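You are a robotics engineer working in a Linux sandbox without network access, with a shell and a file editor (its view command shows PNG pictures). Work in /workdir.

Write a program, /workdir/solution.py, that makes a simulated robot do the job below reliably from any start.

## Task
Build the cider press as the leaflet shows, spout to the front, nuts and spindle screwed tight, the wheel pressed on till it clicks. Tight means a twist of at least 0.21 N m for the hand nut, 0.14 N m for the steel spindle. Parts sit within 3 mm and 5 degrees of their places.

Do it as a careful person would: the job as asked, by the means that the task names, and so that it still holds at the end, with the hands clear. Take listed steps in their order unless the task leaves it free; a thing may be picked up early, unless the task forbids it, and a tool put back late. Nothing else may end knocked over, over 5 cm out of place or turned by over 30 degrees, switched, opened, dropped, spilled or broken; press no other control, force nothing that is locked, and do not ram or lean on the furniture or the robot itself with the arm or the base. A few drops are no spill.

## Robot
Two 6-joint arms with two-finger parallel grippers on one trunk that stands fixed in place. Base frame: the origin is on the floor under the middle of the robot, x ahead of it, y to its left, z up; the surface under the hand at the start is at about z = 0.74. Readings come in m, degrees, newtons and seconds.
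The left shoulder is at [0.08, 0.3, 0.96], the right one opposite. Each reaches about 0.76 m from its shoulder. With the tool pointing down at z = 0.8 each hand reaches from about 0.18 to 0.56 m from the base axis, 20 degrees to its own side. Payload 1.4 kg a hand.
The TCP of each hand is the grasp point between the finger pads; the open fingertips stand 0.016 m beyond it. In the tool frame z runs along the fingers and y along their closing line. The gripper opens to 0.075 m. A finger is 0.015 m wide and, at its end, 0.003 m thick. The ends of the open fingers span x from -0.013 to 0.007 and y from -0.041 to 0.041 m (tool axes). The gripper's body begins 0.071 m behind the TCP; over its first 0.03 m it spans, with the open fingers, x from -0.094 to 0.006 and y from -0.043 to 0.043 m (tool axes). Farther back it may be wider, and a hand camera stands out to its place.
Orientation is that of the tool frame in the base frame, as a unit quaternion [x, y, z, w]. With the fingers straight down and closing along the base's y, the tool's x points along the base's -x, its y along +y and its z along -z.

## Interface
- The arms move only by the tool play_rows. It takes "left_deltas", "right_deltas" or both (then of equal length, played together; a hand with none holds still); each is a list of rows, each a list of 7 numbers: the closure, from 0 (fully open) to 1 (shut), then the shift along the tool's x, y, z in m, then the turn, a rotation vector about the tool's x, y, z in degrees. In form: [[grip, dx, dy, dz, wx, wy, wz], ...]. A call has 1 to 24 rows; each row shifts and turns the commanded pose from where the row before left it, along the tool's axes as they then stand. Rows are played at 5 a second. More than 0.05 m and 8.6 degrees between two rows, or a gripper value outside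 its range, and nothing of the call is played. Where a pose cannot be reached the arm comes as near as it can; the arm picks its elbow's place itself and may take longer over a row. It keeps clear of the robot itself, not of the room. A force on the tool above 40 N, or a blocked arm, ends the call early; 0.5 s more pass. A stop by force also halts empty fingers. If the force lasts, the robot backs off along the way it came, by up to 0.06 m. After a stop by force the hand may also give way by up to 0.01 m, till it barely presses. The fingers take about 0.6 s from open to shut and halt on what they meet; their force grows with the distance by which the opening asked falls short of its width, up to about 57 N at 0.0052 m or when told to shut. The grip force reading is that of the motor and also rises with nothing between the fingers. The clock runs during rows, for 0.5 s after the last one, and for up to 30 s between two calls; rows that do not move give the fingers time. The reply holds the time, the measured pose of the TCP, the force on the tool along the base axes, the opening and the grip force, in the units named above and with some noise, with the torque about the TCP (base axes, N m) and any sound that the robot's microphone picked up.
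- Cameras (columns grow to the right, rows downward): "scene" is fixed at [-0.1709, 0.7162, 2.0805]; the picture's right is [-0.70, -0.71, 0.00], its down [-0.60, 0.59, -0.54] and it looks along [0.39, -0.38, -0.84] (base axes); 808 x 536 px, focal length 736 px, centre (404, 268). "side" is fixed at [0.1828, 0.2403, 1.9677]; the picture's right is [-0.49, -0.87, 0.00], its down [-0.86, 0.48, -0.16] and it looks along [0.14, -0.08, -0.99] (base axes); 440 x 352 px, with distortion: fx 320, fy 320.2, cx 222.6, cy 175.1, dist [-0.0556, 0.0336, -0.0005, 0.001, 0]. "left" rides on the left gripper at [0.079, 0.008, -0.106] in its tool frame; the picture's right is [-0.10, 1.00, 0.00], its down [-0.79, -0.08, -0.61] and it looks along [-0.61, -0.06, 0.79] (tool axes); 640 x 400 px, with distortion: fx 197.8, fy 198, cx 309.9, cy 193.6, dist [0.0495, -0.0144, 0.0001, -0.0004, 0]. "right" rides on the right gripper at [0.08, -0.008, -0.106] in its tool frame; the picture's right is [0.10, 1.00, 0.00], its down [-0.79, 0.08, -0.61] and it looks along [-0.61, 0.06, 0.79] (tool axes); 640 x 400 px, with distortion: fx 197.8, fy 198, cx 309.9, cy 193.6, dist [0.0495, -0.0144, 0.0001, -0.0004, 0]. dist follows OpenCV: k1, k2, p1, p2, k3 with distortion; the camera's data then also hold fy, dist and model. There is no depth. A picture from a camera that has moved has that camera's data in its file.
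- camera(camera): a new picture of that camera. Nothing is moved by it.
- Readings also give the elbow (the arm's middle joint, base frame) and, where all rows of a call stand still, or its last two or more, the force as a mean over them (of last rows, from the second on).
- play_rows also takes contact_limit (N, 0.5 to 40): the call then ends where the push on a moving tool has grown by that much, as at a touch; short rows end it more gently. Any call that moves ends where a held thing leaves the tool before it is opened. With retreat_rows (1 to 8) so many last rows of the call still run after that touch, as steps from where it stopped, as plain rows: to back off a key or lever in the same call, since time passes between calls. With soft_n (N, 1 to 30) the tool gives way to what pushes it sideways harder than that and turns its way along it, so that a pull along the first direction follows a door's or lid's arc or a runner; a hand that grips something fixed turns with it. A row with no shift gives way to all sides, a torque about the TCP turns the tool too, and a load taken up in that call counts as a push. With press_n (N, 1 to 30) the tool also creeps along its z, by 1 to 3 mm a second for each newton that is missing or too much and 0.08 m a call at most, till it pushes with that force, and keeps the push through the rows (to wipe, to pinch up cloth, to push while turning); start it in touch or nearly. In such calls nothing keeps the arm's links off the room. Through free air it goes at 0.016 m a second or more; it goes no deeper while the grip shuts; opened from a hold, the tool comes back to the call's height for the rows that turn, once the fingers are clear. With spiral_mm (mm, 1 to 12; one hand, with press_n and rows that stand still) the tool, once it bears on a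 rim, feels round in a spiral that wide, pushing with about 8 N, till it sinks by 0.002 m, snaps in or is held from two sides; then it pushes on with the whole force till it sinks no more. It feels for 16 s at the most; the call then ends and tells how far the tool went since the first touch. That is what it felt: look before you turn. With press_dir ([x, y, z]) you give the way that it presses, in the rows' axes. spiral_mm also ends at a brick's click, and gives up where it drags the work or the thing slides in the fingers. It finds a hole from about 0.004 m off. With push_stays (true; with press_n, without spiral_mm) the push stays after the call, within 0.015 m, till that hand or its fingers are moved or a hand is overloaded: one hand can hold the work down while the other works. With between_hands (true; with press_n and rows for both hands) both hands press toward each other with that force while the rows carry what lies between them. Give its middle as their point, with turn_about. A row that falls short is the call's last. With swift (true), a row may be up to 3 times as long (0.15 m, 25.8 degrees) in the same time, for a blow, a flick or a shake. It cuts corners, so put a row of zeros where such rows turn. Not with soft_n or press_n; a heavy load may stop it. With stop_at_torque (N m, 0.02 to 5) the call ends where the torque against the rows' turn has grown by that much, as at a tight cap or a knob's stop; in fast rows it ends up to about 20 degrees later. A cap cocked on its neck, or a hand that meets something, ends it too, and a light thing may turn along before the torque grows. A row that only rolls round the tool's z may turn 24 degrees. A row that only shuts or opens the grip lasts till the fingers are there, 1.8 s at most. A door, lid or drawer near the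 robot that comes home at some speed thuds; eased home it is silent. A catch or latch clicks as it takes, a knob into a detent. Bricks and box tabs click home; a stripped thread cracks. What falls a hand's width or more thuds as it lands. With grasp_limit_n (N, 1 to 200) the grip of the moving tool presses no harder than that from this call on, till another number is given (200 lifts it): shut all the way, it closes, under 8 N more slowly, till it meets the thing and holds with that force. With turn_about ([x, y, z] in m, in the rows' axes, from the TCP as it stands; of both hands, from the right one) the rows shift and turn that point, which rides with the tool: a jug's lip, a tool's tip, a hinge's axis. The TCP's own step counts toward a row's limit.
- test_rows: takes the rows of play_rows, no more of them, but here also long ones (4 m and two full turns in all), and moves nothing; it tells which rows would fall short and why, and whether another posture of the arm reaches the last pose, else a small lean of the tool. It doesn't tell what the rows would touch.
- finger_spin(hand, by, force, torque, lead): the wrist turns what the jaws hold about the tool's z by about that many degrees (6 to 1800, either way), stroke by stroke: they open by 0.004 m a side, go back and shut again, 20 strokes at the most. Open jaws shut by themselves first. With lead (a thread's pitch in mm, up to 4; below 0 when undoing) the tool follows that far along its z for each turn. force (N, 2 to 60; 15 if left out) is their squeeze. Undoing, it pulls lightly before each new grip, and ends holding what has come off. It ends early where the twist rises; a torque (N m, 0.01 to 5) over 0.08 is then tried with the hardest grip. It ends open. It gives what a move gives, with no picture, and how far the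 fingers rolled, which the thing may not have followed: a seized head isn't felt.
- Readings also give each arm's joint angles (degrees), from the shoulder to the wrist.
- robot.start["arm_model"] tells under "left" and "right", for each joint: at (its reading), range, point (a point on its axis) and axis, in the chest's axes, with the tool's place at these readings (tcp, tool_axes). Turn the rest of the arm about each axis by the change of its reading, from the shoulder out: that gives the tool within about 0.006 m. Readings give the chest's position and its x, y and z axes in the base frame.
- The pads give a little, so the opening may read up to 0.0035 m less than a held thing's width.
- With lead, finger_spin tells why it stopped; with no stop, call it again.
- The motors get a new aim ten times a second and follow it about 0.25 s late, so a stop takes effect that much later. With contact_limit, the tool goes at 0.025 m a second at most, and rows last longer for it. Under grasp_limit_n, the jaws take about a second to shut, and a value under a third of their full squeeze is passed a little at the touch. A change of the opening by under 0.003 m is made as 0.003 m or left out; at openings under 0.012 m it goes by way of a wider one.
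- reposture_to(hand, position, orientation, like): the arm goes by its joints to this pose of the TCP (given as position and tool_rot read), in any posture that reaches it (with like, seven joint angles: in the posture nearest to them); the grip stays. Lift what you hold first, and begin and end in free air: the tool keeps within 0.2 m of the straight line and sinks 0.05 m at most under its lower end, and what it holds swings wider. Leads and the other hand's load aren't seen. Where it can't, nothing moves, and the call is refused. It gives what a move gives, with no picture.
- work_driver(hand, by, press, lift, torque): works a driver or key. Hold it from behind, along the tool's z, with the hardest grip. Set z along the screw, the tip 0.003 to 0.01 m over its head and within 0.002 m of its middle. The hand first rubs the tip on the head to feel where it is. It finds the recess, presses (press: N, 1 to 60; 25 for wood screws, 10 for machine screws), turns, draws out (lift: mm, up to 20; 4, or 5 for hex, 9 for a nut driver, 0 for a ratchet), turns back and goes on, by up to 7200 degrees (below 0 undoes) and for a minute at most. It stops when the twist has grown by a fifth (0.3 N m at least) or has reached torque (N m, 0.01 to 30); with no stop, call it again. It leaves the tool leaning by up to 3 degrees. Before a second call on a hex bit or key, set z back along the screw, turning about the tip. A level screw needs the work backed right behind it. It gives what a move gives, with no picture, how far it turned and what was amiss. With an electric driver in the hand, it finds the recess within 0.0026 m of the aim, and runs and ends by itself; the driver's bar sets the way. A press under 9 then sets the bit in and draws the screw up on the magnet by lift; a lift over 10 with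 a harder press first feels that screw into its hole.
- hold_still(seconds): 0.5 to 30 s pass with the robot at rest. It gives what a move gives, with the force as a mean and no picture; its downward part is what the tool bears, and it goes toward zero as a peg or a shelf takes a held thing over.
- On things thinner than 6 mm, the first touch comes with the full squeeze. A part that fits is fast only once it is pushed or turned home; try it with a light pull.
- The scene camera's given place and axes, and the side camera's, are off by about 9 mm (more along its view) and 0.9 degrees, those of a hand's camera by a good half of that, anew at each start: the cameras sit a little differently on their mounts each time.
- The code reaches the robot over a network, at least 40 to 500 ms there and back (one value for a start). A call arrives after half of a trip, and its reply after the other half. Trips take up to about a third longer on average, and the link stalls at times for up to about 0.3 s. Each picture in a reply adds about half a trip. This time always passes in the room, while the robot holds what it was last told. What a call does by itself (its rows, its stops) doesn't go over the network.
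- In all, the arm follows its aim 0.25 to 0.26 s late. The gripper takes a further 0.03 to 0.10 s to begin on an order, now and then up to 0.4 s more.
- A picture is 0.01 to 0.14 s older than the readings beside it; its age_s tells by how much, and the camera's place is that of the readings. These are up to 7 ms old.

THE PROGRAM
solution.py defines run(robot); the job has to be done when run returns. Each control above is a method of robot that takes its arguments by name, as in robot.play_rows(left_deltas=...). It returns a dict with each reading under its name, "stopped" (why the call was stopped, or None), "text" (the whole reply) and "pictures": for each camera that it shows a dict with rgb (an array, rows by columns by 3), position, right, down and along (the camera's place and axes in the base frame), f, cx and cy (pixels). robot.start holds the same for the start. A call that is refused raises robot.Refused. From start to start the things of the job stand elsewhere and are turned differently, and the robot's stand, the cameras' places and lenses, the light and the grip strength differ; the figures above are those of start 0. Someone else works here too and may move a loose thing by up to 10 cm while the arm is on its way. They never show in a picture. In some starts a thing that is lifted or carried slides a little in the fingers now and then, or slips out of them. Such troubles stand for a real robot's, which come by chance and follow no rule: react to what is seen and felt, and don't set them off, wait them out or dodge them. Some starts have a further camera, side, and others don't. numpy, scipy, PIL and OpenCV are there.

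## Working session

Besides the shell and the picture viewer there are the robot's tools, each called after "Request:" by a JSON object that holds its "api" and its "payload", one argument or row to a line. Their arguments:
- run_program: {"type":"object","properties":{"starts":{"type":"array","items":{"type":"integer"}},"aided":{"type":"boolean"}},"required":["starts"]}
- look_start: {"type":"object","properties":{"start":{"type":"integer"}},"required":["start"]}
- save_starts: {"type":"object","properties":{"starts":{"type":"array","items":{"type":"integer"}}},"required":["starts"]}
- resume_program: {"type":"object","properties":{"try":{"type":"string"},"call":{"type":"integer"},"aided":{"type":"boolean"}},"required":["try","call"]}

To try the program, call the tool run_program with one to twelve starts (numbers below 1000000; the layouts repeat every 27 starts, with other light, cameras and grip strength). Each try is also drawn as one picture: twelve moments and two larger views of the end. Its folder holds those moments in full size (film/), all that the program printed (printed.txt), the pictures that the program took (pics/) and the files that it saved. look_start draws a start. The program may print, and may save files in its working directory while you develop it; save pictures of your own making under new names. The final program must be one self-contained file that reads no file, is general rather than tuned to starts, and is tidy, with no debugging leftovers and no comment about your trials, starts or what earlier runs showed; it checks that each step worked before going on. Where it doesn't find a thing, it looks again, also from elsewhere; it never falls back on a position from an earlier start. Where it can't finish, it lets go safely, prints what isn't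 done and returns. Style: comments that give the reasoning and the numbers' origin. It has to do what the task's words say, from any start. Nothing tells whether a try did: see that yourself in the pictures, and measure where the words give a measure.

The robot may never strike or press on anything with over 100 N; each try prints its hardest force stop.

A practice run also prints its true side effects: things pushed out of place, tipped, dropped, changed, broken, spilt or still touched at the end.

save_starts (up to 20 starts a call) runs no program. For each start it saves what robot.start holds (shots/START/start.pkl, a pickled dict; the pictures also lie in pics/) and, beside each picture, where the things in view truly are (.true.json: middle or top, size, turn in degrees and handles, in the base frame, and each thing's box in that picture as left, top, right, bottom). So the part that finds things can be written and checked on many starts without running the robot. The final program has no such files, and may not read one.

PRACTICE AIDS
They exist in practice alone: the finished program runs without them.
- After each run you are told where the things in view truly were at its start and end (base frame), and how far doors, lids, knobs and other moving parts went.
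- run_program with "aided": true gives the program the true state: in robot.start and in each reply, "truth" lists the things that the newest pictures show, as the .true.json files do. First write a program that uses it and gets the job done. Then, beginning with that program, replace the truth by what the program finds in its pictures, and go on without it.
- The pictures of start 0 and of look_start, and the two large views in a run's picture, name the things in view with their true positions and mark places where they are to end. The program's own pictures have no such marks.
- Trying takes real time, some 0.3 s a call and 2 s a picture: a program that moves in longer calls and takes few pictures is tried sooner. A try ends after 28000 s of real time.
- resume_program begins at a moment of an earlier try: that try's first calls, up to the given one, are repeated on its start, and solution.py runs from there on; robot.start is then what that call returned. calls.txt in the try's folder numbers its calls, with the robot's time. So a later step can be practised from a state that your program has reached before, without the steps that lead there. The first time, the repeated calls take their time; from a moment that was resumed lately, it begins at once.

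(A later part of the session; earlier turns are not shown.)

Request:
{"api": "run_program", "payload": {
  "starts": [189,191,192,194,195,197,198,200,202,204,209,214],
  "aided": true
}}

```text
start 189: the program ran to its end; ended at 3288 s after 1682 calls; force stops 0; side effects: none; picture: runs/040_start189/film.png
truly, at the start (base frame, m): juice pan middle [0.39, 0.422, 0.752], turned -180.0 degrees; slotted ring middle [0.616, 0.355, 0.75], turned 120.0 degrees; oak stave middle [0.299, -0.105, 0.798], turned -90.0 degrees; oak stave middle [0.299, -0.159, 0.798], turned -90.0 degrees; oak stave middle [0.299, -0.213, 0.798], turned -90.0 degrees; oak stave middle [0.299, -0.267, 0.798], turned -90.0 degrees; oak stave middle [0.349, -0.105, 0.798], turned -90.0 degrees; oak stave middle [0.349, -0.159, 0.798], turned -90.0 degrees; oak stave middle [0.349, -0.213, 0.798], turned -90.0 degrees; oak stave middle [0.349, -0.267, 0.798], turned -90.0 degrees; top hoop middle [0.537, -0.157, 0.749], turned 26.0 degrees; wooden ram middle [0.461, -0.354, 0.798], turned 89.0 degrees; cross beam middle [0.311, 0.08, 0.751], turned -94.0 degrees; hand nut middle [0.329, 0.549, 0.749], turned -113.0 degrees; hand nut middle [0.392, 0.281, 0.749], turned -89.0 degrees; steel spindle middle [0.298, -0.366, 0.751], turned -77.0 degrees
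truly, at the end (base frame, m): juice pan middle [0.478, 0.101, 0.774], turned -90.0 degrees; slotted ring middle [0.494, 0.1, 0.776], turned 90.0 degrees; oak stave middle [0.494, 0.16, 0.82], turned 0.0 degrees; oak stave middle [0.451, 0.058, 0.82], turned -45.0 degrees; oak stave middle [0.452, 0.143, 0.82], turned 45.0 degrees; oak stave middle [0.494, 0.04, 0.82], turned 0.0 degrees; oak stave middle [0.554, 0.1, 0.82], turned -90.0 degrees; oak stave middle [0.536, 0.143, 0.82], turned -45.0 degrees; oak stave middle [0.536, 0.058, 0.82], turned -135.0 degrees; oak stave middle [0.434, 0.101, 0.82], turned -90.0 degrees; top hoop middle [0.494, 0.101, 0.867], turned 45.0 degrees; wooden ram middle [0.495, 0.1, 0.832], turned 165.0 degrees; cross beam middle [0.494, 0.1, 0.916], turned 90.0 degrees; hand nut middle [0.495, -0.022, 0.936], turned 104.0 degrees; hand nut middle [0.495, 0.222, 0.936], turned -113.0 degrees; steel spindle middle [0.494, 0.1, 0.93], turned -134.0 degrees
hoop: the hoop is not where it was. | !! call 1622 heard thud stopped stopped in row 13 (left hand): the held thing left the tool; the commanded pos | wheel: the left arm was stopped: stopped in row 13 (left hand): the held thing left the tool; the commanded po | !! call 1677 heard snap  | BUILT | RESULT done 17 failures [(10, 'hoop', 1), (16, 'wheel', 1)] time 3935 wait 3437 robot 3288 calls 1682 rss 250

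start 191: the program ran to its end; ended at 3091 s after 1715 calls; force stops 0; side effects: none; picture: runs/040_start191/film.png
truly, at the start (base frame, m): juice pan middle [0.492, 0.421, 0.752], turned 180.0 degrees; slotted ring middle [0.694, 0.365, 0.75], turned -13.0 degrees; oak stave middle [0.4, -0.107, 0.798], turned -92.0 degrees; oak stave middle [0.398, -0.161, 0.798], turned -92.0 degrees; oak stave middle [0.396, -0.215, 0.798], turned -92.0 degrees; oak stave middle [0.394, -0.269, 0.798], turned -92.0 degrees; oak stave middle [0.45, -0.109, 0.798], turned -92.0 degrees; oak stave middle [0.448, -0.163, 0.798], turned -92.0 degrees; oak stave middle [0.446, -0.217, 0.798], turned -92.0 degrees; oak stave middle [0.444, -0.271, 0.798], turned -92.0 degrees; top hoop middle [0.658, -0.183, 0.749], turned 154.0 degrees; wooden ram middle [0.558, -0.377, 0.798], turned -176.0 degrees; cross beam middle [0.424, 0.081, 0.751], turned -87.0 degrees; hand nut middle [0.448, 0.58, 0.749], turned -69.0 degrees; hand nut middle [0.402, 0.27, 0.749], turned -82.0 degrees; steel spindle middle [0.392, -0.368, 0.751], turned -164.0 degrees
truly, at the end (base frame, m): juice pan middle [0.576, 0.1, 0.774], turned -89.0 degrees; slotted ring middle [0.592, 0.1, 0.776], turned -88.0 degrees; oak stave middle [0.632, 0.144, 0.82], turned -43.0 degrees; oak stave middle [0.59, 0.16, 0.82], turned 2.0 degrees; oak stave middle [0.652, 0.102, 0.82], turned -88.0 degrees; oak stave middle [0.532, 0.098, 0.82], turned -88.0 degrees; oak stave middle [0.635, 0.059, 0.82], turned -133.0 degrees; oak stave middle [0.55, 0.056, 0.82], turned -43.0 degrees; oak stave middle [0.548, 0.141, 0.82], turned -133.0 degrees; oak stave middle [0.594, 0.04, 0.82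], turned -178.0 degrees; top hoop middle [0.592, 0.1, 0.867], turned -133.0 degrees; wooden ram middle [0.593, 0.1, 0.832], turned -160.0 degrees; cross beam middle [0.594, 0.1, 0.916], turned 90.0 degrees; hand nut middle [0.595, -0.022, 0.936], turned -168.0 degrees; hand nut middle [0.595, 0.222, 0.936], turned -67.0 degrees; steel spindle middle [0.594, 0.1, 0.93], turned -180.0 degrees
hoop: the hoop is not where it was. | !! call 667 heard None stopped stopped in row 8 (right hand): the held thing left the tool; the commanded pose | beam: the right arm was stopped: stopped in row 8 (right hand): the held thing left the tool; the commanded po | !! call 1710 heard snap  | BUILT | RESULT done 17 failures [(10, 'hoop', 1), (12, 'beam', 1)] time 3689 wait 3300 robot 3091 calls 1715 rss 250

start 192: the program ran to its end; ended at 3730 s after 1855 calls; force stops 0; side effects: none; picture: runs/040_start192/film.png
truly, at the start (base frame, m): juice pan middle [0.39, 0.372, 0.752], turned -180.0 degrees; slotted ring middle [0.601, 0.299, 0.75], turned -169.0 degrees; oak stave middle [0.349, -0.15, 0.798], turned -91.0 degrees; oak stave middle [0.349, -0.204, 0.798], turned -91.0 degrees; oak stave middle [0.348, -0.258, 0.798], turned -91.0 degrees; oak stave middle [0.347, -0.312, 0.798], turned -91.0 degrees; oak stave middle [0.399, -0.151, 0.798], turned -91.0 degrees; oak stave middle [0.398, -0.205, 0.798], turned -91.0 degrees; oak stave middle [0.398, -0.259, 0.798], turned -91.0 degrees; oak stave middle [0.397, -0.313, 0.798], turned -91.0 degrees; top hoop middle [0.557, -0.178, 0.749], turned 38.0 degrees; wooden ram middle [0.568, -0.439, 0.798], turned -75.0 degrees; cross beam middle [0.311, 0.043, 0.751], turned -96.0 degrees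; hand nut middle [0.31, 0.505, 0.749], turned -114.0 degrees; hand nut middle [0.338, 0.224, 0.749], turned -10.0 degrees; steel spindle middle [0.425, -0.405, 0.751], turned 112.0 degrees
truly, at the end (base frame, m): juice pan middle [0.479, 0.051, 0.774], turned -90.0 degrees; slotted ring middle [0.496, 0.051, 0.776], turned -179.0 degrees; oak stave middle [0.538, 0.094, 0.82], turned -45.0 degrees; oak stave middle [0.495, 0.111, 0.82], turned 0.0 degrees; oak stave middle [0.454, 0.008, 0.82], turned -44.0 degrees; oak stave middle [0.497, -0.009, 0.82], turned 0.0 degrees; oak stave middle [0.556, 0.051, 0.82], turned -90.0 degrees; oak stave middle [0.539, 0.009, 0.82], turned -134.0 degrees; oak stave middle [0.453, 0.093, 0.82], turned -134.0 degrees; oak stave middle [0.436, 0.05, 0.82], turned 90.0 degrees; top hoop middle [0.495, 0.051, 0.867], turned 45.0 degrees; wooden ram middle [0.496, 0.052, 0.832], turned -17.0 degrees; cross beam middle [0.495, 0.051, 0.916], turned -90.0 degrees; hand nut middle [0.495, 0.172, 0.936], turned 159.0 degrees; hand nut middle [0.495, -0.072, 0.936], turned -58.0 degrees; steel spindle middle [0.495, 0.051, 0.93], turned 166.0 degrees
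pan: the pan is not where it was. | !! call 721 heard None stopped stopped in row 7 (right hand): the held thing left the tool; the commanded pose | ram: the right arm was stopped: stopped in row 7 (right hand): the held thing left the tool; the commanded pos | !! call 1421 heard None stopped stopped in row 7 (right hand): the held thing left the tool; the commanded pos | spindle: the right arm was stopped: stopped in row 7 (right hand): the held thing left the tool; the commanded | !! call 1850 heard snap  | BUILT | RESULT done 17 failures [(0, 'pan', 1), (11, 'ram', 1), (15, 'spindle', 1)] time 4368 wait 3818 robot 3730 cal rss 250

start 194: the program ran to its end; ended at 3125 s after 1755 calls; force stops 0; side effects: none; picture: runs/040_start194/film.png
truly, at the start (base frame, m): juice pan middle [0.49, 0.322, 0.752], turned -180.0 degrees; slotted ring middle [0.718, 0.387, 0.75], turned -15.0 degrees; oak stave middle [0.409, -0.224, 0.798], turned -93.0 degrees; oak stave middle [0.406, -0.278, 0.798], turned -93.0 degrees; oak stave middle [0.403, -0.332, 0.798], turned -93.0 degrees; oak stave middle [0.4, -0.386, 0.798], turned -93.0 degrees; oak stave middle [0.459, -0.227, 0.798], turned -93.0 degrees; oak stave middle [0.456, -0.281, 0.798], turned -93.0 degrees; oak stave middle [0.453, -0.335, 0.798], turned -93.0 degrees; oak stave middle [0.45, -0.388, 0.798], turned -93.0 degrees; top hoop middle [0.638, -0.29, 0.749], turned -58.0 degrees; wooden ram middle [0.597, -0.489, 0.798], turned 62.0 degrees; cross beam middle [0.414, -0.016, 0.751], turned 109.0 degrees; hand nut middle [0.411, 0.42, 0.749], turned -64.0 degrees; hand nut middle [0.436, 0.172, 0.749], turned -92.0 degrees; steel spindle middle [0.462, -0.541, 0.751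], turned 23.0 degrees
truly, at the end (base frame, m): juice pan middle [0.577, 0.0, 0.774], turned -89.0 degrees; slotted ring middle [0.593, 0.001, 0.776], turned -42.0 degrees; oak stave middle [0.638, -0.04, 0.82], turned -132.0 degrees; oak stave middle [0.553, -0.044, 0.82], turned -42.0 degrees; oak stave middle [0.596, -0.059, 0.82], turned 3.0 degrees; oak stave middle [0.533, -0.003, 0.82], turned 93.0 degrees; oak stave middle [0.59, 0.06, 0.82], turned 3.0 degrees; oak stave middle [0.549, 0.041, 0.82], turned -132.0 degrees; oak stave middle [0.634, 0.045, 0.82], turned -42.0 degrees; oak stave middle [0.653, 0.004, 0.82], turned -87.0 degrees; top hoop middle [0.594, 0.0, 0.867], turned 3.0 degrees; wooden ram middle [0.595, 0.0, 0.832], turned 115.0 degrees; cross beam middle [0.595, 0.001, 0.916], turned 90.0 degrees; hand nut middle [0.595, 0.122, 0.936], turned -163.0 degrees; hand nut middle [0.595, -0.122, 0.936], turned -159.0 degrees; steel spindle middle [0.595, 0.001, 0.93], turned -150.0 degrees
stave: the stave sits askew. | stave: the fingers closed to 0 mm on the stave. | stave: the stave cannot be brought to its place as it is held. | !! call 1750 heard snap  | BUILT | RESULT done 17 failures [(2, 'stave', 1), (5, 'stave', 2), (7, 'stave', 1)] time 3732 wait 3261 robot 3125 cal rss 263

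start 195: the program ran to its end; ended at 3102 s after 1683 calls; force stops 0; side effects: none; picture: runs/040_start195/film.png
truly, at the start (base frame, m): juice pan middle [0.49, 0.422, 0.752], turned -180.0 degrees; slotted ring middle [0.689, 0.383, 0.75], turned 8.0 degrees; oak stave middle [0.392, -0.117, 0.798], turned -89.0 degrees; oak stave middle [0.393, -0.171, 0.798], turned -89.0 degrees; oak stave middle [0.393, -0.225, 0.798], turned -89.0 degrees; oak stave middle [0.394, -0.279, 0.798], turned -89.0 degrees; oak stave middle [0.442, -0.116, 0.798], turned -89.0 degrees; oak stave middle [0.443, -0.17, 0.798], turned -89.0 degrees; oak stave middle [0.443, -0.224, 0.798], turned -89.0 degrees; oak stave middle [0.444, -0.278, 0.798], turned -89.0 degrees; top hoop middle [0.763, -0.158, 0.749], turned 127.0 degrees; wooden ram middle [0.597, -0.345, 0.798], turned 32.0 degrees; cross beam middle [0.426, 0.089, 0.751], turned -96.0 degrees; hand nut middle [0.414, 0.562, 0.749], turned -129.0 degrees; hand nut middle [0.392, 0.268, 0.749], turned 91.0 degrees; steel spindle middle [0.521, -0.139, 0.751], turned 158.0 degrees
truly, at the end (base frame, m): juice pan middle [0.481, 0.396, 0.752], turned -109.0 degrees; slotted ring middle [0.689, 0.383, 0.75], turned 8.0 degrees; oak stave middle [0.392, -0.117, 0.798], turned -89.0 degrees; oak stave middle [0.393, -0.171, 0.798], turned -89.0 degrees; oak stave middle [0.393, -0.225, 0.798], turned -89.0 degrees; oak stave middle [0.394, -0.279, 0.798], turned -89.0 degrees; oak stave middle [0.442, -0.116, 0.798], turned -89.0 degrees; oak stave middle [0.443, -0.17, 0.798], turned -89.0 degrees; oak stave middle [0.443, -0.224, 0.798], turned -89.0 degrees; oak stave middle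 [0.444, -0.278, 0.798], turned -89.0 degrees; top hoop middle [0.763, -0.158, 0.749], turned 127.0 degrees; wooden ram middle [0.597, -0.345, 0.798], turned 32.0 degrees; cross beam middle [0.595, 0.099, 0.916], turned -90.0 degrees; hand nut middle [0.595, 0.222, 0.936], turned 151.0 degrees; hand nut middle [0.595, -0.022, 0.936], turned 31.0 degrees; steel spindle middle [0.595, 0.099, 0.93], turned -149.0 degrees
pan: the pan is not where it was. | pan: the pan sits askew. | pan: the pan did not go into its seat. | SKIP to the beam from 0 [(0, 6)] | !! call 1678 heard snap  | LATE BUILT | RESULT done 5 failures [] time 3553 wait 3170 robot 3102 calls 1683 rss 249

start 197: the program ran to its end; ended at 3738 s after 2002 calls; force stops 0; side effects: none; picture: runs/040_start197/film.png
truly, at the start (base frame, m): juice pan middle [0.54, 0.372, 0.752], turned -180.0 degrees; slotted ring middle [0.754, 0.351, 0.75], turned 145.0 degrees; oak stave middle [0.446, -0.195, 0.798], turned -77.0 degrees; oak stave middle [0.458, -0.248, 0.798], turned -77.0 degrees; oak stave middle [0.47, -0.301, 0.798], turned -77.0 degrees; oak stave middle [0.482, -0.353, 0.798], turned -77.0 degrees; oak stave middle [0.494, -0.184, 0.798], turned -77.0 degrees; oak stave middle [0.506, -0.237, 0.798], turned -77.0 degrees; oak stave middle [0.518, -0.29, 0.798], turned -77.0 degrees; oak stave middle [0.53, -0.342, 0.798], turned -77.0 degrees; top hoop middle [0.758, -0.214, 0.749], turned 2.0 degrees; wooden ram middle [0.666, -0.463, 0.798], turned -86.0 degrees; cross beam middle [0.44, 0.031, 0.751], turned 88.0 degrees; hand nut middle [0.464, 0.504, 0.749], turned -99.0 degrees; hand nut middle [0.463, 0.208, 0.749], turned -106.0 degrees; steel spindle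 middle [0.63, -0.29, 0.751], turned -104.0 degrees
truly, at the end (base frame, m): juice pan middle [0.625, 0.05, 0.774], turned -89.0 degrees; slotted ring middle [0.641, 0.049, 0.776], turned 136.0 degrees; oak stave middle [0.685, 0.007, 0.82], turned -133.0 degrees; oak stave middle [0.601, 0.007, 0.82], turned -44.0 degrees; oak stave middle [0.598, 0.09, 0.82], turned 47.0 degrees; oak stave middle [0.703, 0.051, 0.82], turned -89.0 degrees; oak stave middle [0.64, 0.11, 0.82], turned 1.0 degrees; oak stave middle [0.643, -0.01, 0.82], turned 2.0 degrees; oak stave middle [0.684, 0.094, 0.82], turned -44.0 degrees; oak stave middle [0.583, 0.048, 0.82], turned -89.0 degrees; top hoop middle [0.646, 0.05, 0.867], turned -178.0 degrees; wooden ram middle [0.643, 0.05, 0.832], turned -21.0 degrees; cross beam middle [0.644, 0.051, 0.916], turned 90.0 degrees; hand nut middle [0.645, 0.172, 0.936], turned 153.0 degrees; hand nut middle [0.645, -0.072, 0.936], turned -172.0 degrees; steel spindle middle [0.644, 0.051, 0.93], turned 136.0 degrees
ring: the ring cannot be brought to its place as it is held. | nut: the nut is not where it was. | wheel: the wheel cannot be brought to its place as it is held. | !! call 1997 heard snap  | BUILT | RESULT done 17 failures [(1, 'ring', 1), (13, 'nut', 1), (16, 'wheel', 1)] time 4707 wait 4156 robot 3738 call rss 248

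start 198: the program ran to its end; ended at 3566 s after 1743 calls; force stops 0; side effects: none; picture: runs/040_start198/film.png
truly, at the start (base frame, m): juice pan middle [0.44, 0.422, 0.752], turned -180.0 degrees; slotted ring middle [0.667, 0.409, 0.75], turned -42.0 degrees; oak stave middle [0.425, -0.127, 0.798], turned -93.0 degrees; oak stave middle [0.423, -0.181, 0.798], turned -93.0 degrees; oak stave middle [0.42, -0.235, 0.798], turned -93.0 degrees; oak stave middle [0.417, -0.289, 0.798], turned -93.0 degrees; oak stave middle [0.475, -0.129, 0.798], turned -93.0 degrees; oak stave middle [0.472, -0.183, 0.798], turned -93.0 degrees; oak stave middle [0.47, -0.237, 0.798], turned -93.0 degrees; oak stave middle [0.467, -0.291, 0.798], turned -93.0 degrees; top hoop middle [0.746, -0.219, 0.749], turned -94.0 degrees; wooden ram middle [0.608, -0.394, 0.798], turned -126.0 degrees; cross beam middle [0.358, 0.115, 0.751], turned -92.0 degrees; hand nut middle [0.346, 0.564, 0.749], turned -108.0 degrees; hand nut middle [0.358, 0.285, 0.749], turned -90.0 degrees; steel spindle middle [0.435, -0.396, 0.751], turned 164.0 degrees
truly, at the end (base frame, m): juice pan middle [0.526, 0.101, 0.774], turned -90.0 degrees; slotted ring middle [0.542, 0.101, 0.776], turned -46.0 degrees; oak stave middle [0.585, 0.143, 0.82], turned -46.0 degrees; oak stave middle [0.603, 0.1, 0.82], turned -91.0 degrees; oak stave middle [0.499, 0.06, 0.82], turned -46.0 degrees; oak stave middle [0.541, 0.041, 0.82], turned 179.0 degrees; oak stave middle [0.584, 0.058, 0.82], turned -136.0 degrees; oak stave middle [0.543, 0.161, 0.82], turned -1.0 degrees; oak stave middle [0.483, 0.103, 0.82], turned -91.0 degrees; oak stave middle [0.501, 0.144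, 0.82], turned -136.0 degrees; top hoop middle [0.544, 0.1, 0.867], turned -91.0 degrees; wooden ram middle [0.543, 0.101, 0.832], turned -65.0 degrees; cross beam middle [0.544, 0.1, 0.916], turned -90.0 degrees; hand nut middle [0.545, -0.022, 0.936], turned -163.0 degrees; hand nut middle [0.545, 0.222, 0.936], turned -71.0 degrees; steel spindle middle [0.544, 0.1, 0.93], turned 103.0 degrees
spindle: the spindle cannot be brought to its place as it is held. | !! call 1738 heard snap  | BUILT | RESULT done 17 failures [(15, 'spindle', 1)] time 4188 wait 3714 robot 3566 calls 1743 rss 252

start 200: the program ran to its end; ended at 3030 s after 1556 calls; force stops 0; side effects: none; picture: runs/040_start200/film.png
truly, at the start (base frame, m): juice pan middle [0.44, 0.322, 0.752], turned -180.0 degrees; slotted ring middle [0.644, 0.282, 0.75], turned 22.0 degrees; oak stave middle [0.422, -0.225, 0.798], turned -98.0 degrees; oak stave middle [0.415, -0.279, 0.798], turned -98.0 degrees; oak stave middle [0.407, -0.332, 0.798], turned -98.0 degrees; oak stave middle [0.4, -0.386, 0.798], turned -98.0 degrees; oak stave middle [0.472, -0.232, 0.798], turned -98.0 degrees; oak stave middle [0.464, -0.286, 0.798], turned -98.0 degrees; oak stave middle [0.457, -0.339, 0.798], turned -98.0 degrees; oak stave middle [0.449, -0.393, 0.798], turned -98.0 degrees; top hoop middle [0.724, -0.255, 0.749], turned 68.0 degrees; wooden ram middle [0.68, -0.446, 0.798], turned 35.0 degrees; cross beam middle [0.377, -0.038, 0.751], turned -107.0 degrees; hand nut middle [0.362, 0.429, 0.749], turned -79.0 degrees; hand nut middle [0.358, 0.178, 0.749], turned -105.0 degrees; steel spindle middle [0.311, -0.452, 0.749], turned -68.0 degrees
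truly, at the end (base frame, m): juice pan middle [0.528, 0.0, 0.774], turned -90.0 degrees; slotted ring middle [0.545, 0.001, 0.776], turned -1.0 degrees; oak stave middle [0.587, -0.042, 0.82], turned -136.0 degrees; oak stave middle [0.485, 0.001, 0.82], turned -91.0 degrees; oak stave middle [0.544, -0.059, 0.82], turned 180.0 degrees; oak stave middle [0.502, -0.042, 0.82], turned 134.0 degrees; oak stave middle [0.546, 0.061, 0.82], turned 179.0 degrees; oak stave middle [0.503, 0.044, 0.82], turned -135.0 degrees; oak stave middle [0.605, 0.0, 0.82], turned -91.0 degrees; oak stave middle [0.588, 0.042, 0.82], turned -45.0 degrees; top hoop middle [0.545, 0.001, 0.867], turned 89.0 degrees; wooden ram middle [0.545, 0.002, 0.832], turned 83.0 degrees; cross beam middle [0.546, 0.0, 0.916], turned -90.0 degrees; hand nut middle [0.545, 0.122, 0.936], turned 163.0 degrees; hand nut middle [0.545, -0.122, 0.936], turned -163.0 degrees; steel spindle middle [0.546, 0.0, 0.93], turned -91.0 degrees
!! call 536 heard None stopped stopped in row 2 (left hand): the arm was blocked; the commanded pose is now th | beam: the left arm was stopped: stopped in row 2 (left hand): the arm was blocked; the commanded pose is now t | !! call 1551 heard snap  | BUILT | RESULT done 17 failures [(12, 'beam', 1)] time 3505 wait 3061 robot 3030 calls 1556 rss 252

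start 202: the program ran to its end; ended at 3785 s after 1689 calls; force stops 0; side effects: none; picture: runs/040_start202/film.png
truly, at the start (base frame, m): juice pan middle [0.49, 0.522, 0.752], turned -180.0 degrees; slotted ring middle [0.703, 0.633, 0.75], turned -178.0 degrees; oak stave middle [0.401, -0.045, 0.798], turned -89.0 degrees; oak stave middle [0.402, -0.099, 0.798], turned -89.0 degrees; oak stave middle [0.403, -0.153, 0.798], turned -89.0 degrees; oak stave middle [0.404, -0.207, 0.798], turned -89.0 degrees; oak stave middle [0.451, -0.045, 0.798], turned -89.0 degrees; oak stave middle [0.452, -0.099, 0.798], turned -89.0 degrees; oak stave middle [0.453, -0.153, 0.798], turned -89.0 degrees; oak stave middle [0.454, -0.207, 0.798], turned -89.0 degrees; top hoop middle [0.687, -0.072, 0.749], turned -50.0 degrees; wooden ram middle [0.574, -0.322, 0.798], turned 173.0 degrees; cross beam middle [0.423, 0.149, 0.751], turned -98.0 degrees; hand nut middle [0.4, 0.631, 0.749], turned -98.0 degrees; hand nut middle [0.39, 0.339, 0.749], turned -91.0 degrees; steel spindle middle [0.54, -0.176, 0.751], turned -57.0 degrees
truly, at the end (base frame, m): juice pan middle [0.578, 0.2, 0.774], turned -89.0 degrees; slotted ring middle [0.595, 0.2, 0.776], turned 137.0 degrees; oak stave middle [0.635, 0.244, 0.82], turned -43.0 degrees; oak stave middle [0.534, 0.198, 0.82], turned -88.0 degrees; oak stave middle [0.597, 0.14, 0.82], turned 2.0 degrees; oak stave middle [0.55, 0.241, 0.82], turned 47.0 degrees; oak stave middle [0.654, 0.203, 0.82], turned -88.0 degrees; oak stave middle [0.592, 0.26, 0.82], turned 2.0 degrees; oak stave middle [0.639, 0.159, 0.82], turned -133.0 degrees; oak stave middle [0.554, 0.156, 0.82],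 turned -43.0 degrees; top hoop middle [0.594, 0.2, 0.867], turned 2.0 degrees; wooden ram middle [0.594, 0.2, 0.832], turned -172.0 degrees; cross beam middle [0.595, 0.201, 0.916], turned 90.0 degrees; hand nut middle [0.595, 0.078, 0.936], turned 154.0 degrees; hand nut middle [0.595, 0.322, 0.936], turned -67.0 degrees; steel spindle middle [0.595, 0.201, 0.93], turned -135.0 degrees
stave: the stave sits askew. | !! call 1684 heard snap  | BUILT | RESULT done 17 failures [(2, 'stave', 1)] time 4335 wait 3882 robot 3785 calls 1689 rss 250

start 204: the program ran to its end; ended at 2668 s after 1239 calls; force stops 0; side effects: none; picture: runs/040_start204/film.png
truly, at the start (base frame, m): juice pan middle [0.39, 0.372, 0.752], turned -180.0 degrees; slotted ring middle [0.581, 0.374, 0.75], turned 8.0 degrees; oak stave middle [0.344, -0.194, 0.798], turned -95.0 degrees; oak stave middle [0.339, -0.247, 0.798], turned -95.0 degrees; oak stave middle [0.335, -0.301, 0.798], turned -95.0 degrees; oak stave middle [0.33, -0.355, 0.798], turned -95.0 degrees; oak stave middle [0.393, -0.198, 0.798], turned -95.0 degrees; oak stave middle [0.389, -0.252, 0.798], turned -95.0 degrees; oak stave middle [0.384, -0.305, 0.798], turned -95.0 degrees; oak stave middle [0.38, -0.359, 0.798], turned -95.0 degrees; top hoop middle [0.662, -0.195, 0.749], turned 47.0 degrees; wooden ram middle [0.6, -0.383, 0.798], turned -74.0 degrees; cross beam middle [0.335, 0.023, 0.751], turned -94.0 degrees; hand nut middle [0.32, 0.481, 0.749], turned -113.0 degrees; hand nut middle [0.338, 0.207, 0.749], turned -106.0 degrees; steel spindle middle [0.438, -0.104, 0.766], turned -41.0 degrees
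truly, at the end (base frame, m): juice pan middle [0.481, 0.051, 0.774], turned -90.0 degrees; slotted ring middle [0.497, 0.052, 0.776], turned -45.0 degrees; oak stave middle [0.344, -0.194, 0.798], turned -95.0 degrees; oak stave middle [0.339, -0.247, 0.798], turned -95.0 degrees; oak stave middle [0.335, -0.301, 0.798], turned -95.0 degrees; oak stave middle [0.33, -0.355, 0.798], turned -95.0 degrees; oak stave middle [0.393, -0.198, 0.798], turned -95.0 degrees; oak stave middle [0.389, -0.252, 0.798], turned -95.0 degrees; oak stave middle [0.384, -0.305, 0.798], turned -95.0 degrees; oak stave middle [0.38, -0.359, 0.798], turned -95.0 degrees; top hoop middle [0.662, -0.195, 0.749], turned 47.0 degrees; wooden ram middle [0.6, -0.383, 0.798], turned -74.0 degrees; cross beam middle [0.495, 0.051, 0.916], turned 90.0 degrees; hand nut middle [0.495, 0.172, 0.936], turned 159.0 degrees; hand nut middle [0.495, -0.072, 0.936], turned -147.0 degrees; steel spindle middle [0.495, 0.051, 0.93], turned -150.0 degrees
ring: the ring is not where it was. | ring: the ring is out of reach. | SKIP to the beam from 1 [(1, 7)] | spindle: the spindle cannot be brought to its place as it is held. | !! call 1234 heard snap  | LATE BUILT | RESULT done 6 failures [(4, 'spindle', 1)] time 2981 wait 2656 robot 2668 calls 1239 rss 248

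start 209: the program ran to its end; ended at 3361 s after 1804 calls; force stops 0; side effects: none; picture: runs/040_start209/film.png
truly, at the start (base frame, m): juice pan middle [0.44, 0.372, 0.752], turned -180.0 degrees; slotted ring middle [0.634, 0.387, 0.75], turned -171.0 degrees; oak stave middle [0.38, -0.162, 0.798], turned -99.0 degrees; oak stave middle [0.371, -0.216, 0.798], turned -99.0 degrees; oak stave middle [0.363, -0.269, 0.798], turned -99.0 degrees; oak stave middle [0.355, -0.323, 0.798], turned -99.0 degrees; oak stave middle [0.429, -0.17, 0.798], turned -99.0 degrees; oak stave middle [0.421, -0.223, 0.798], turned -99.0 degrees; oak stave middle [0.413, -0.277, 0.798], turned -99.0 degrees; oak stave middle [0.404, -0.33, 0.798], turned -99.0 degrees; top hoop middle [0.6, -0.233, 0.749], turned 93.0 degrees; wooden ram middle [0.584, -0.404, 0.798], turned -171.0 degrees; cross beam middle [0.364, 0.036, 0.751], turned -85.0 degrees; hand nut middle [0.461, 0.534, 0.749], turned -82.0 degrees; hand nut middle [0.357, 0.212, 0.749], turned -78.0 degrees; steel spindle middle [0.485, -0.424, 0.751], turned 100.0 degrees
truly, at the end (base frame, m): juice pan middle [0.527, 0.049, 0.774], turned -90.0 degrees; slotted ring middle [0.544, 0.049, 0.776], turned -178.0 degrees; oak stave middle [0.585, 0.093, 0.82], turned -43.0 degrees; oak stave middle [0.542, 0.109, 0.82], turned 2.0 degrees; oak stave middle [0.587, 0.007, 0.82], turned -133.0 degrees; oak stave middle [0.545, -0.011, 0.82], turned -178.0 degrees; oak stave middle [0.503, 0.005, 0.82], turned -43.0 degrees; oak stave middle [0.604, 0.05, 0.82], turned -88.0 degrees; oak stave middle [0.484, 0.047, 0.82], turned -88.0 degrees; oak stave middle [0.5, 0.09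, 0.82], turned -133.0 degrees; top hoop middle [0.545, 0.05, 0.867], turned 92.0 degrees; wooden ram middle [0.545, 0.049, 0.832], turned -123.0 degrees; cross beam middle [0.545, 0.05, 0.916], turned -90.0 degrees; hand nut middle [0.545, 0.172, 0.936], turned -153.0 degrees; hand nut middle [0.545, -0.072, 0.936], turned -148.0 degrees; steel spindle middle [0.545, 0.05, 0.93], turned -151.0 degrees
stave: the stave did not go into its seat. | hoop: the hoop is not where it was. | !! call 714 heard None stopped stopped in row 6 (right hand): the held thing left the tool; the commanded pose | hoop: the right arm was stopped: stopped in row 6 (right hand): the held thing left the tool; the commanded po | !! call 1799 heard snap  | BUILT | RESULT done 17 failures [(3, 'stave', 1), (10, 'hoop', 2)] time 4367 wait 3897 robot 3362 calls 1804 rss 250

start 214: the program ran to its end; ended at 3717 s after 1671 calls; force stops 0; side effects: none; picture: runs/040_start214/film.png
truly, at the start (base frame, m): juice pan middle [0.49, 0.522, 0.752], turned -180.0 degrees; slotted ring middle [0.717, 0.46, 0.75], turned 156.0 degrees; oak stave middle [0.44, -0.031, 0.798], turned -97.0 degrees; oak stave middle [0.433, -0.084, 0.798], turned -97.0 degrees; oak stave middle [0.427, -0.138, 0.798], turned -97.0 degrees; oak stave middle [0.42, -0.192, 0.798], turned -97.0 degrees; oak stave middle [0.489, -0.037, 0.798], turned -97.0 degrees; oak stave middle [0.483, -0.09, 0.798], turned -97.0 degrees; oak stave middle [0.476, -0.144, 0.798], turned -97.0 degrees; oak stave middle [0.47, -0.198, 0.798], turned -97.0 degrees; top hoop middle [0.684, -0.099, 0.749], turned 36.0 degrees; wooden ram middle [0.671, -0.286, 0.798], turned 116.0 degrees; cross beam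 middle [0.398, 0.18, 0.751], turned -94.0 degrees; hand nut middle [0.425, 0.658, 0.749], turned -82.0 degrees; hand nut middle [0.404, 0.364, 0.749], turned -89.0 degrees; steel spindle middle [0.433, -0.342, 0.753], turned 75.0 degrees
truly, at the end (base frame, m): juice pan middle [0.578, 0.199, 0.774], turned -90.0 degrees; slotted ring middle [0.596, 0.2, 0.776], turned 135.0 degrees; oak stave middle [0.596, 0.26, 0.82], turned 0.0 degrees; oak stave middle [0.638, 0.243, 0.82], turned -45.0 degrees; oak stave middle [0.595, 0.14, 0.82], turned 0.0 degrees; oak stave middle [0.553, 0.242, 0.82], turned 45.0 degrees; oak stave middle [0.553, 0.157, 0.82], turned -45.0 degrees; oak stave middle [0.536, 0.2, 0.82], turned -90.0 degrees; oak stave middle [0.638, 0.158, 0.82], turned -135.0 degrees; oak stave middle [0.656, 0.199, 0.82], turned -90.0 degrees; top hoop middle [0.595, 0.2, 0.867], turned 135.0 degrees; wooden ram middle [0.596, 0.2, 0.832], turned 139.0 degrees; cross beam middle [0.595, 0.201, 0.916], turned 90.0 degrees; hand nut middle [0.595, 0.322, 0.936], turned -143.0 degrees; hand nut middle [0.595, 0.078, 0.936], turned 155.0 degrees; steel spindle middle [0.595, 0.201, 0.93], turned -134.0 degrees
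nut: the nut is not where it was. | !! call 1666 heard snap  | BUILT | RESULT done 17 failures [(13, 'nut', 1)] time 4211 wait 3772 robot 3716 calls 1671 rss 250
```

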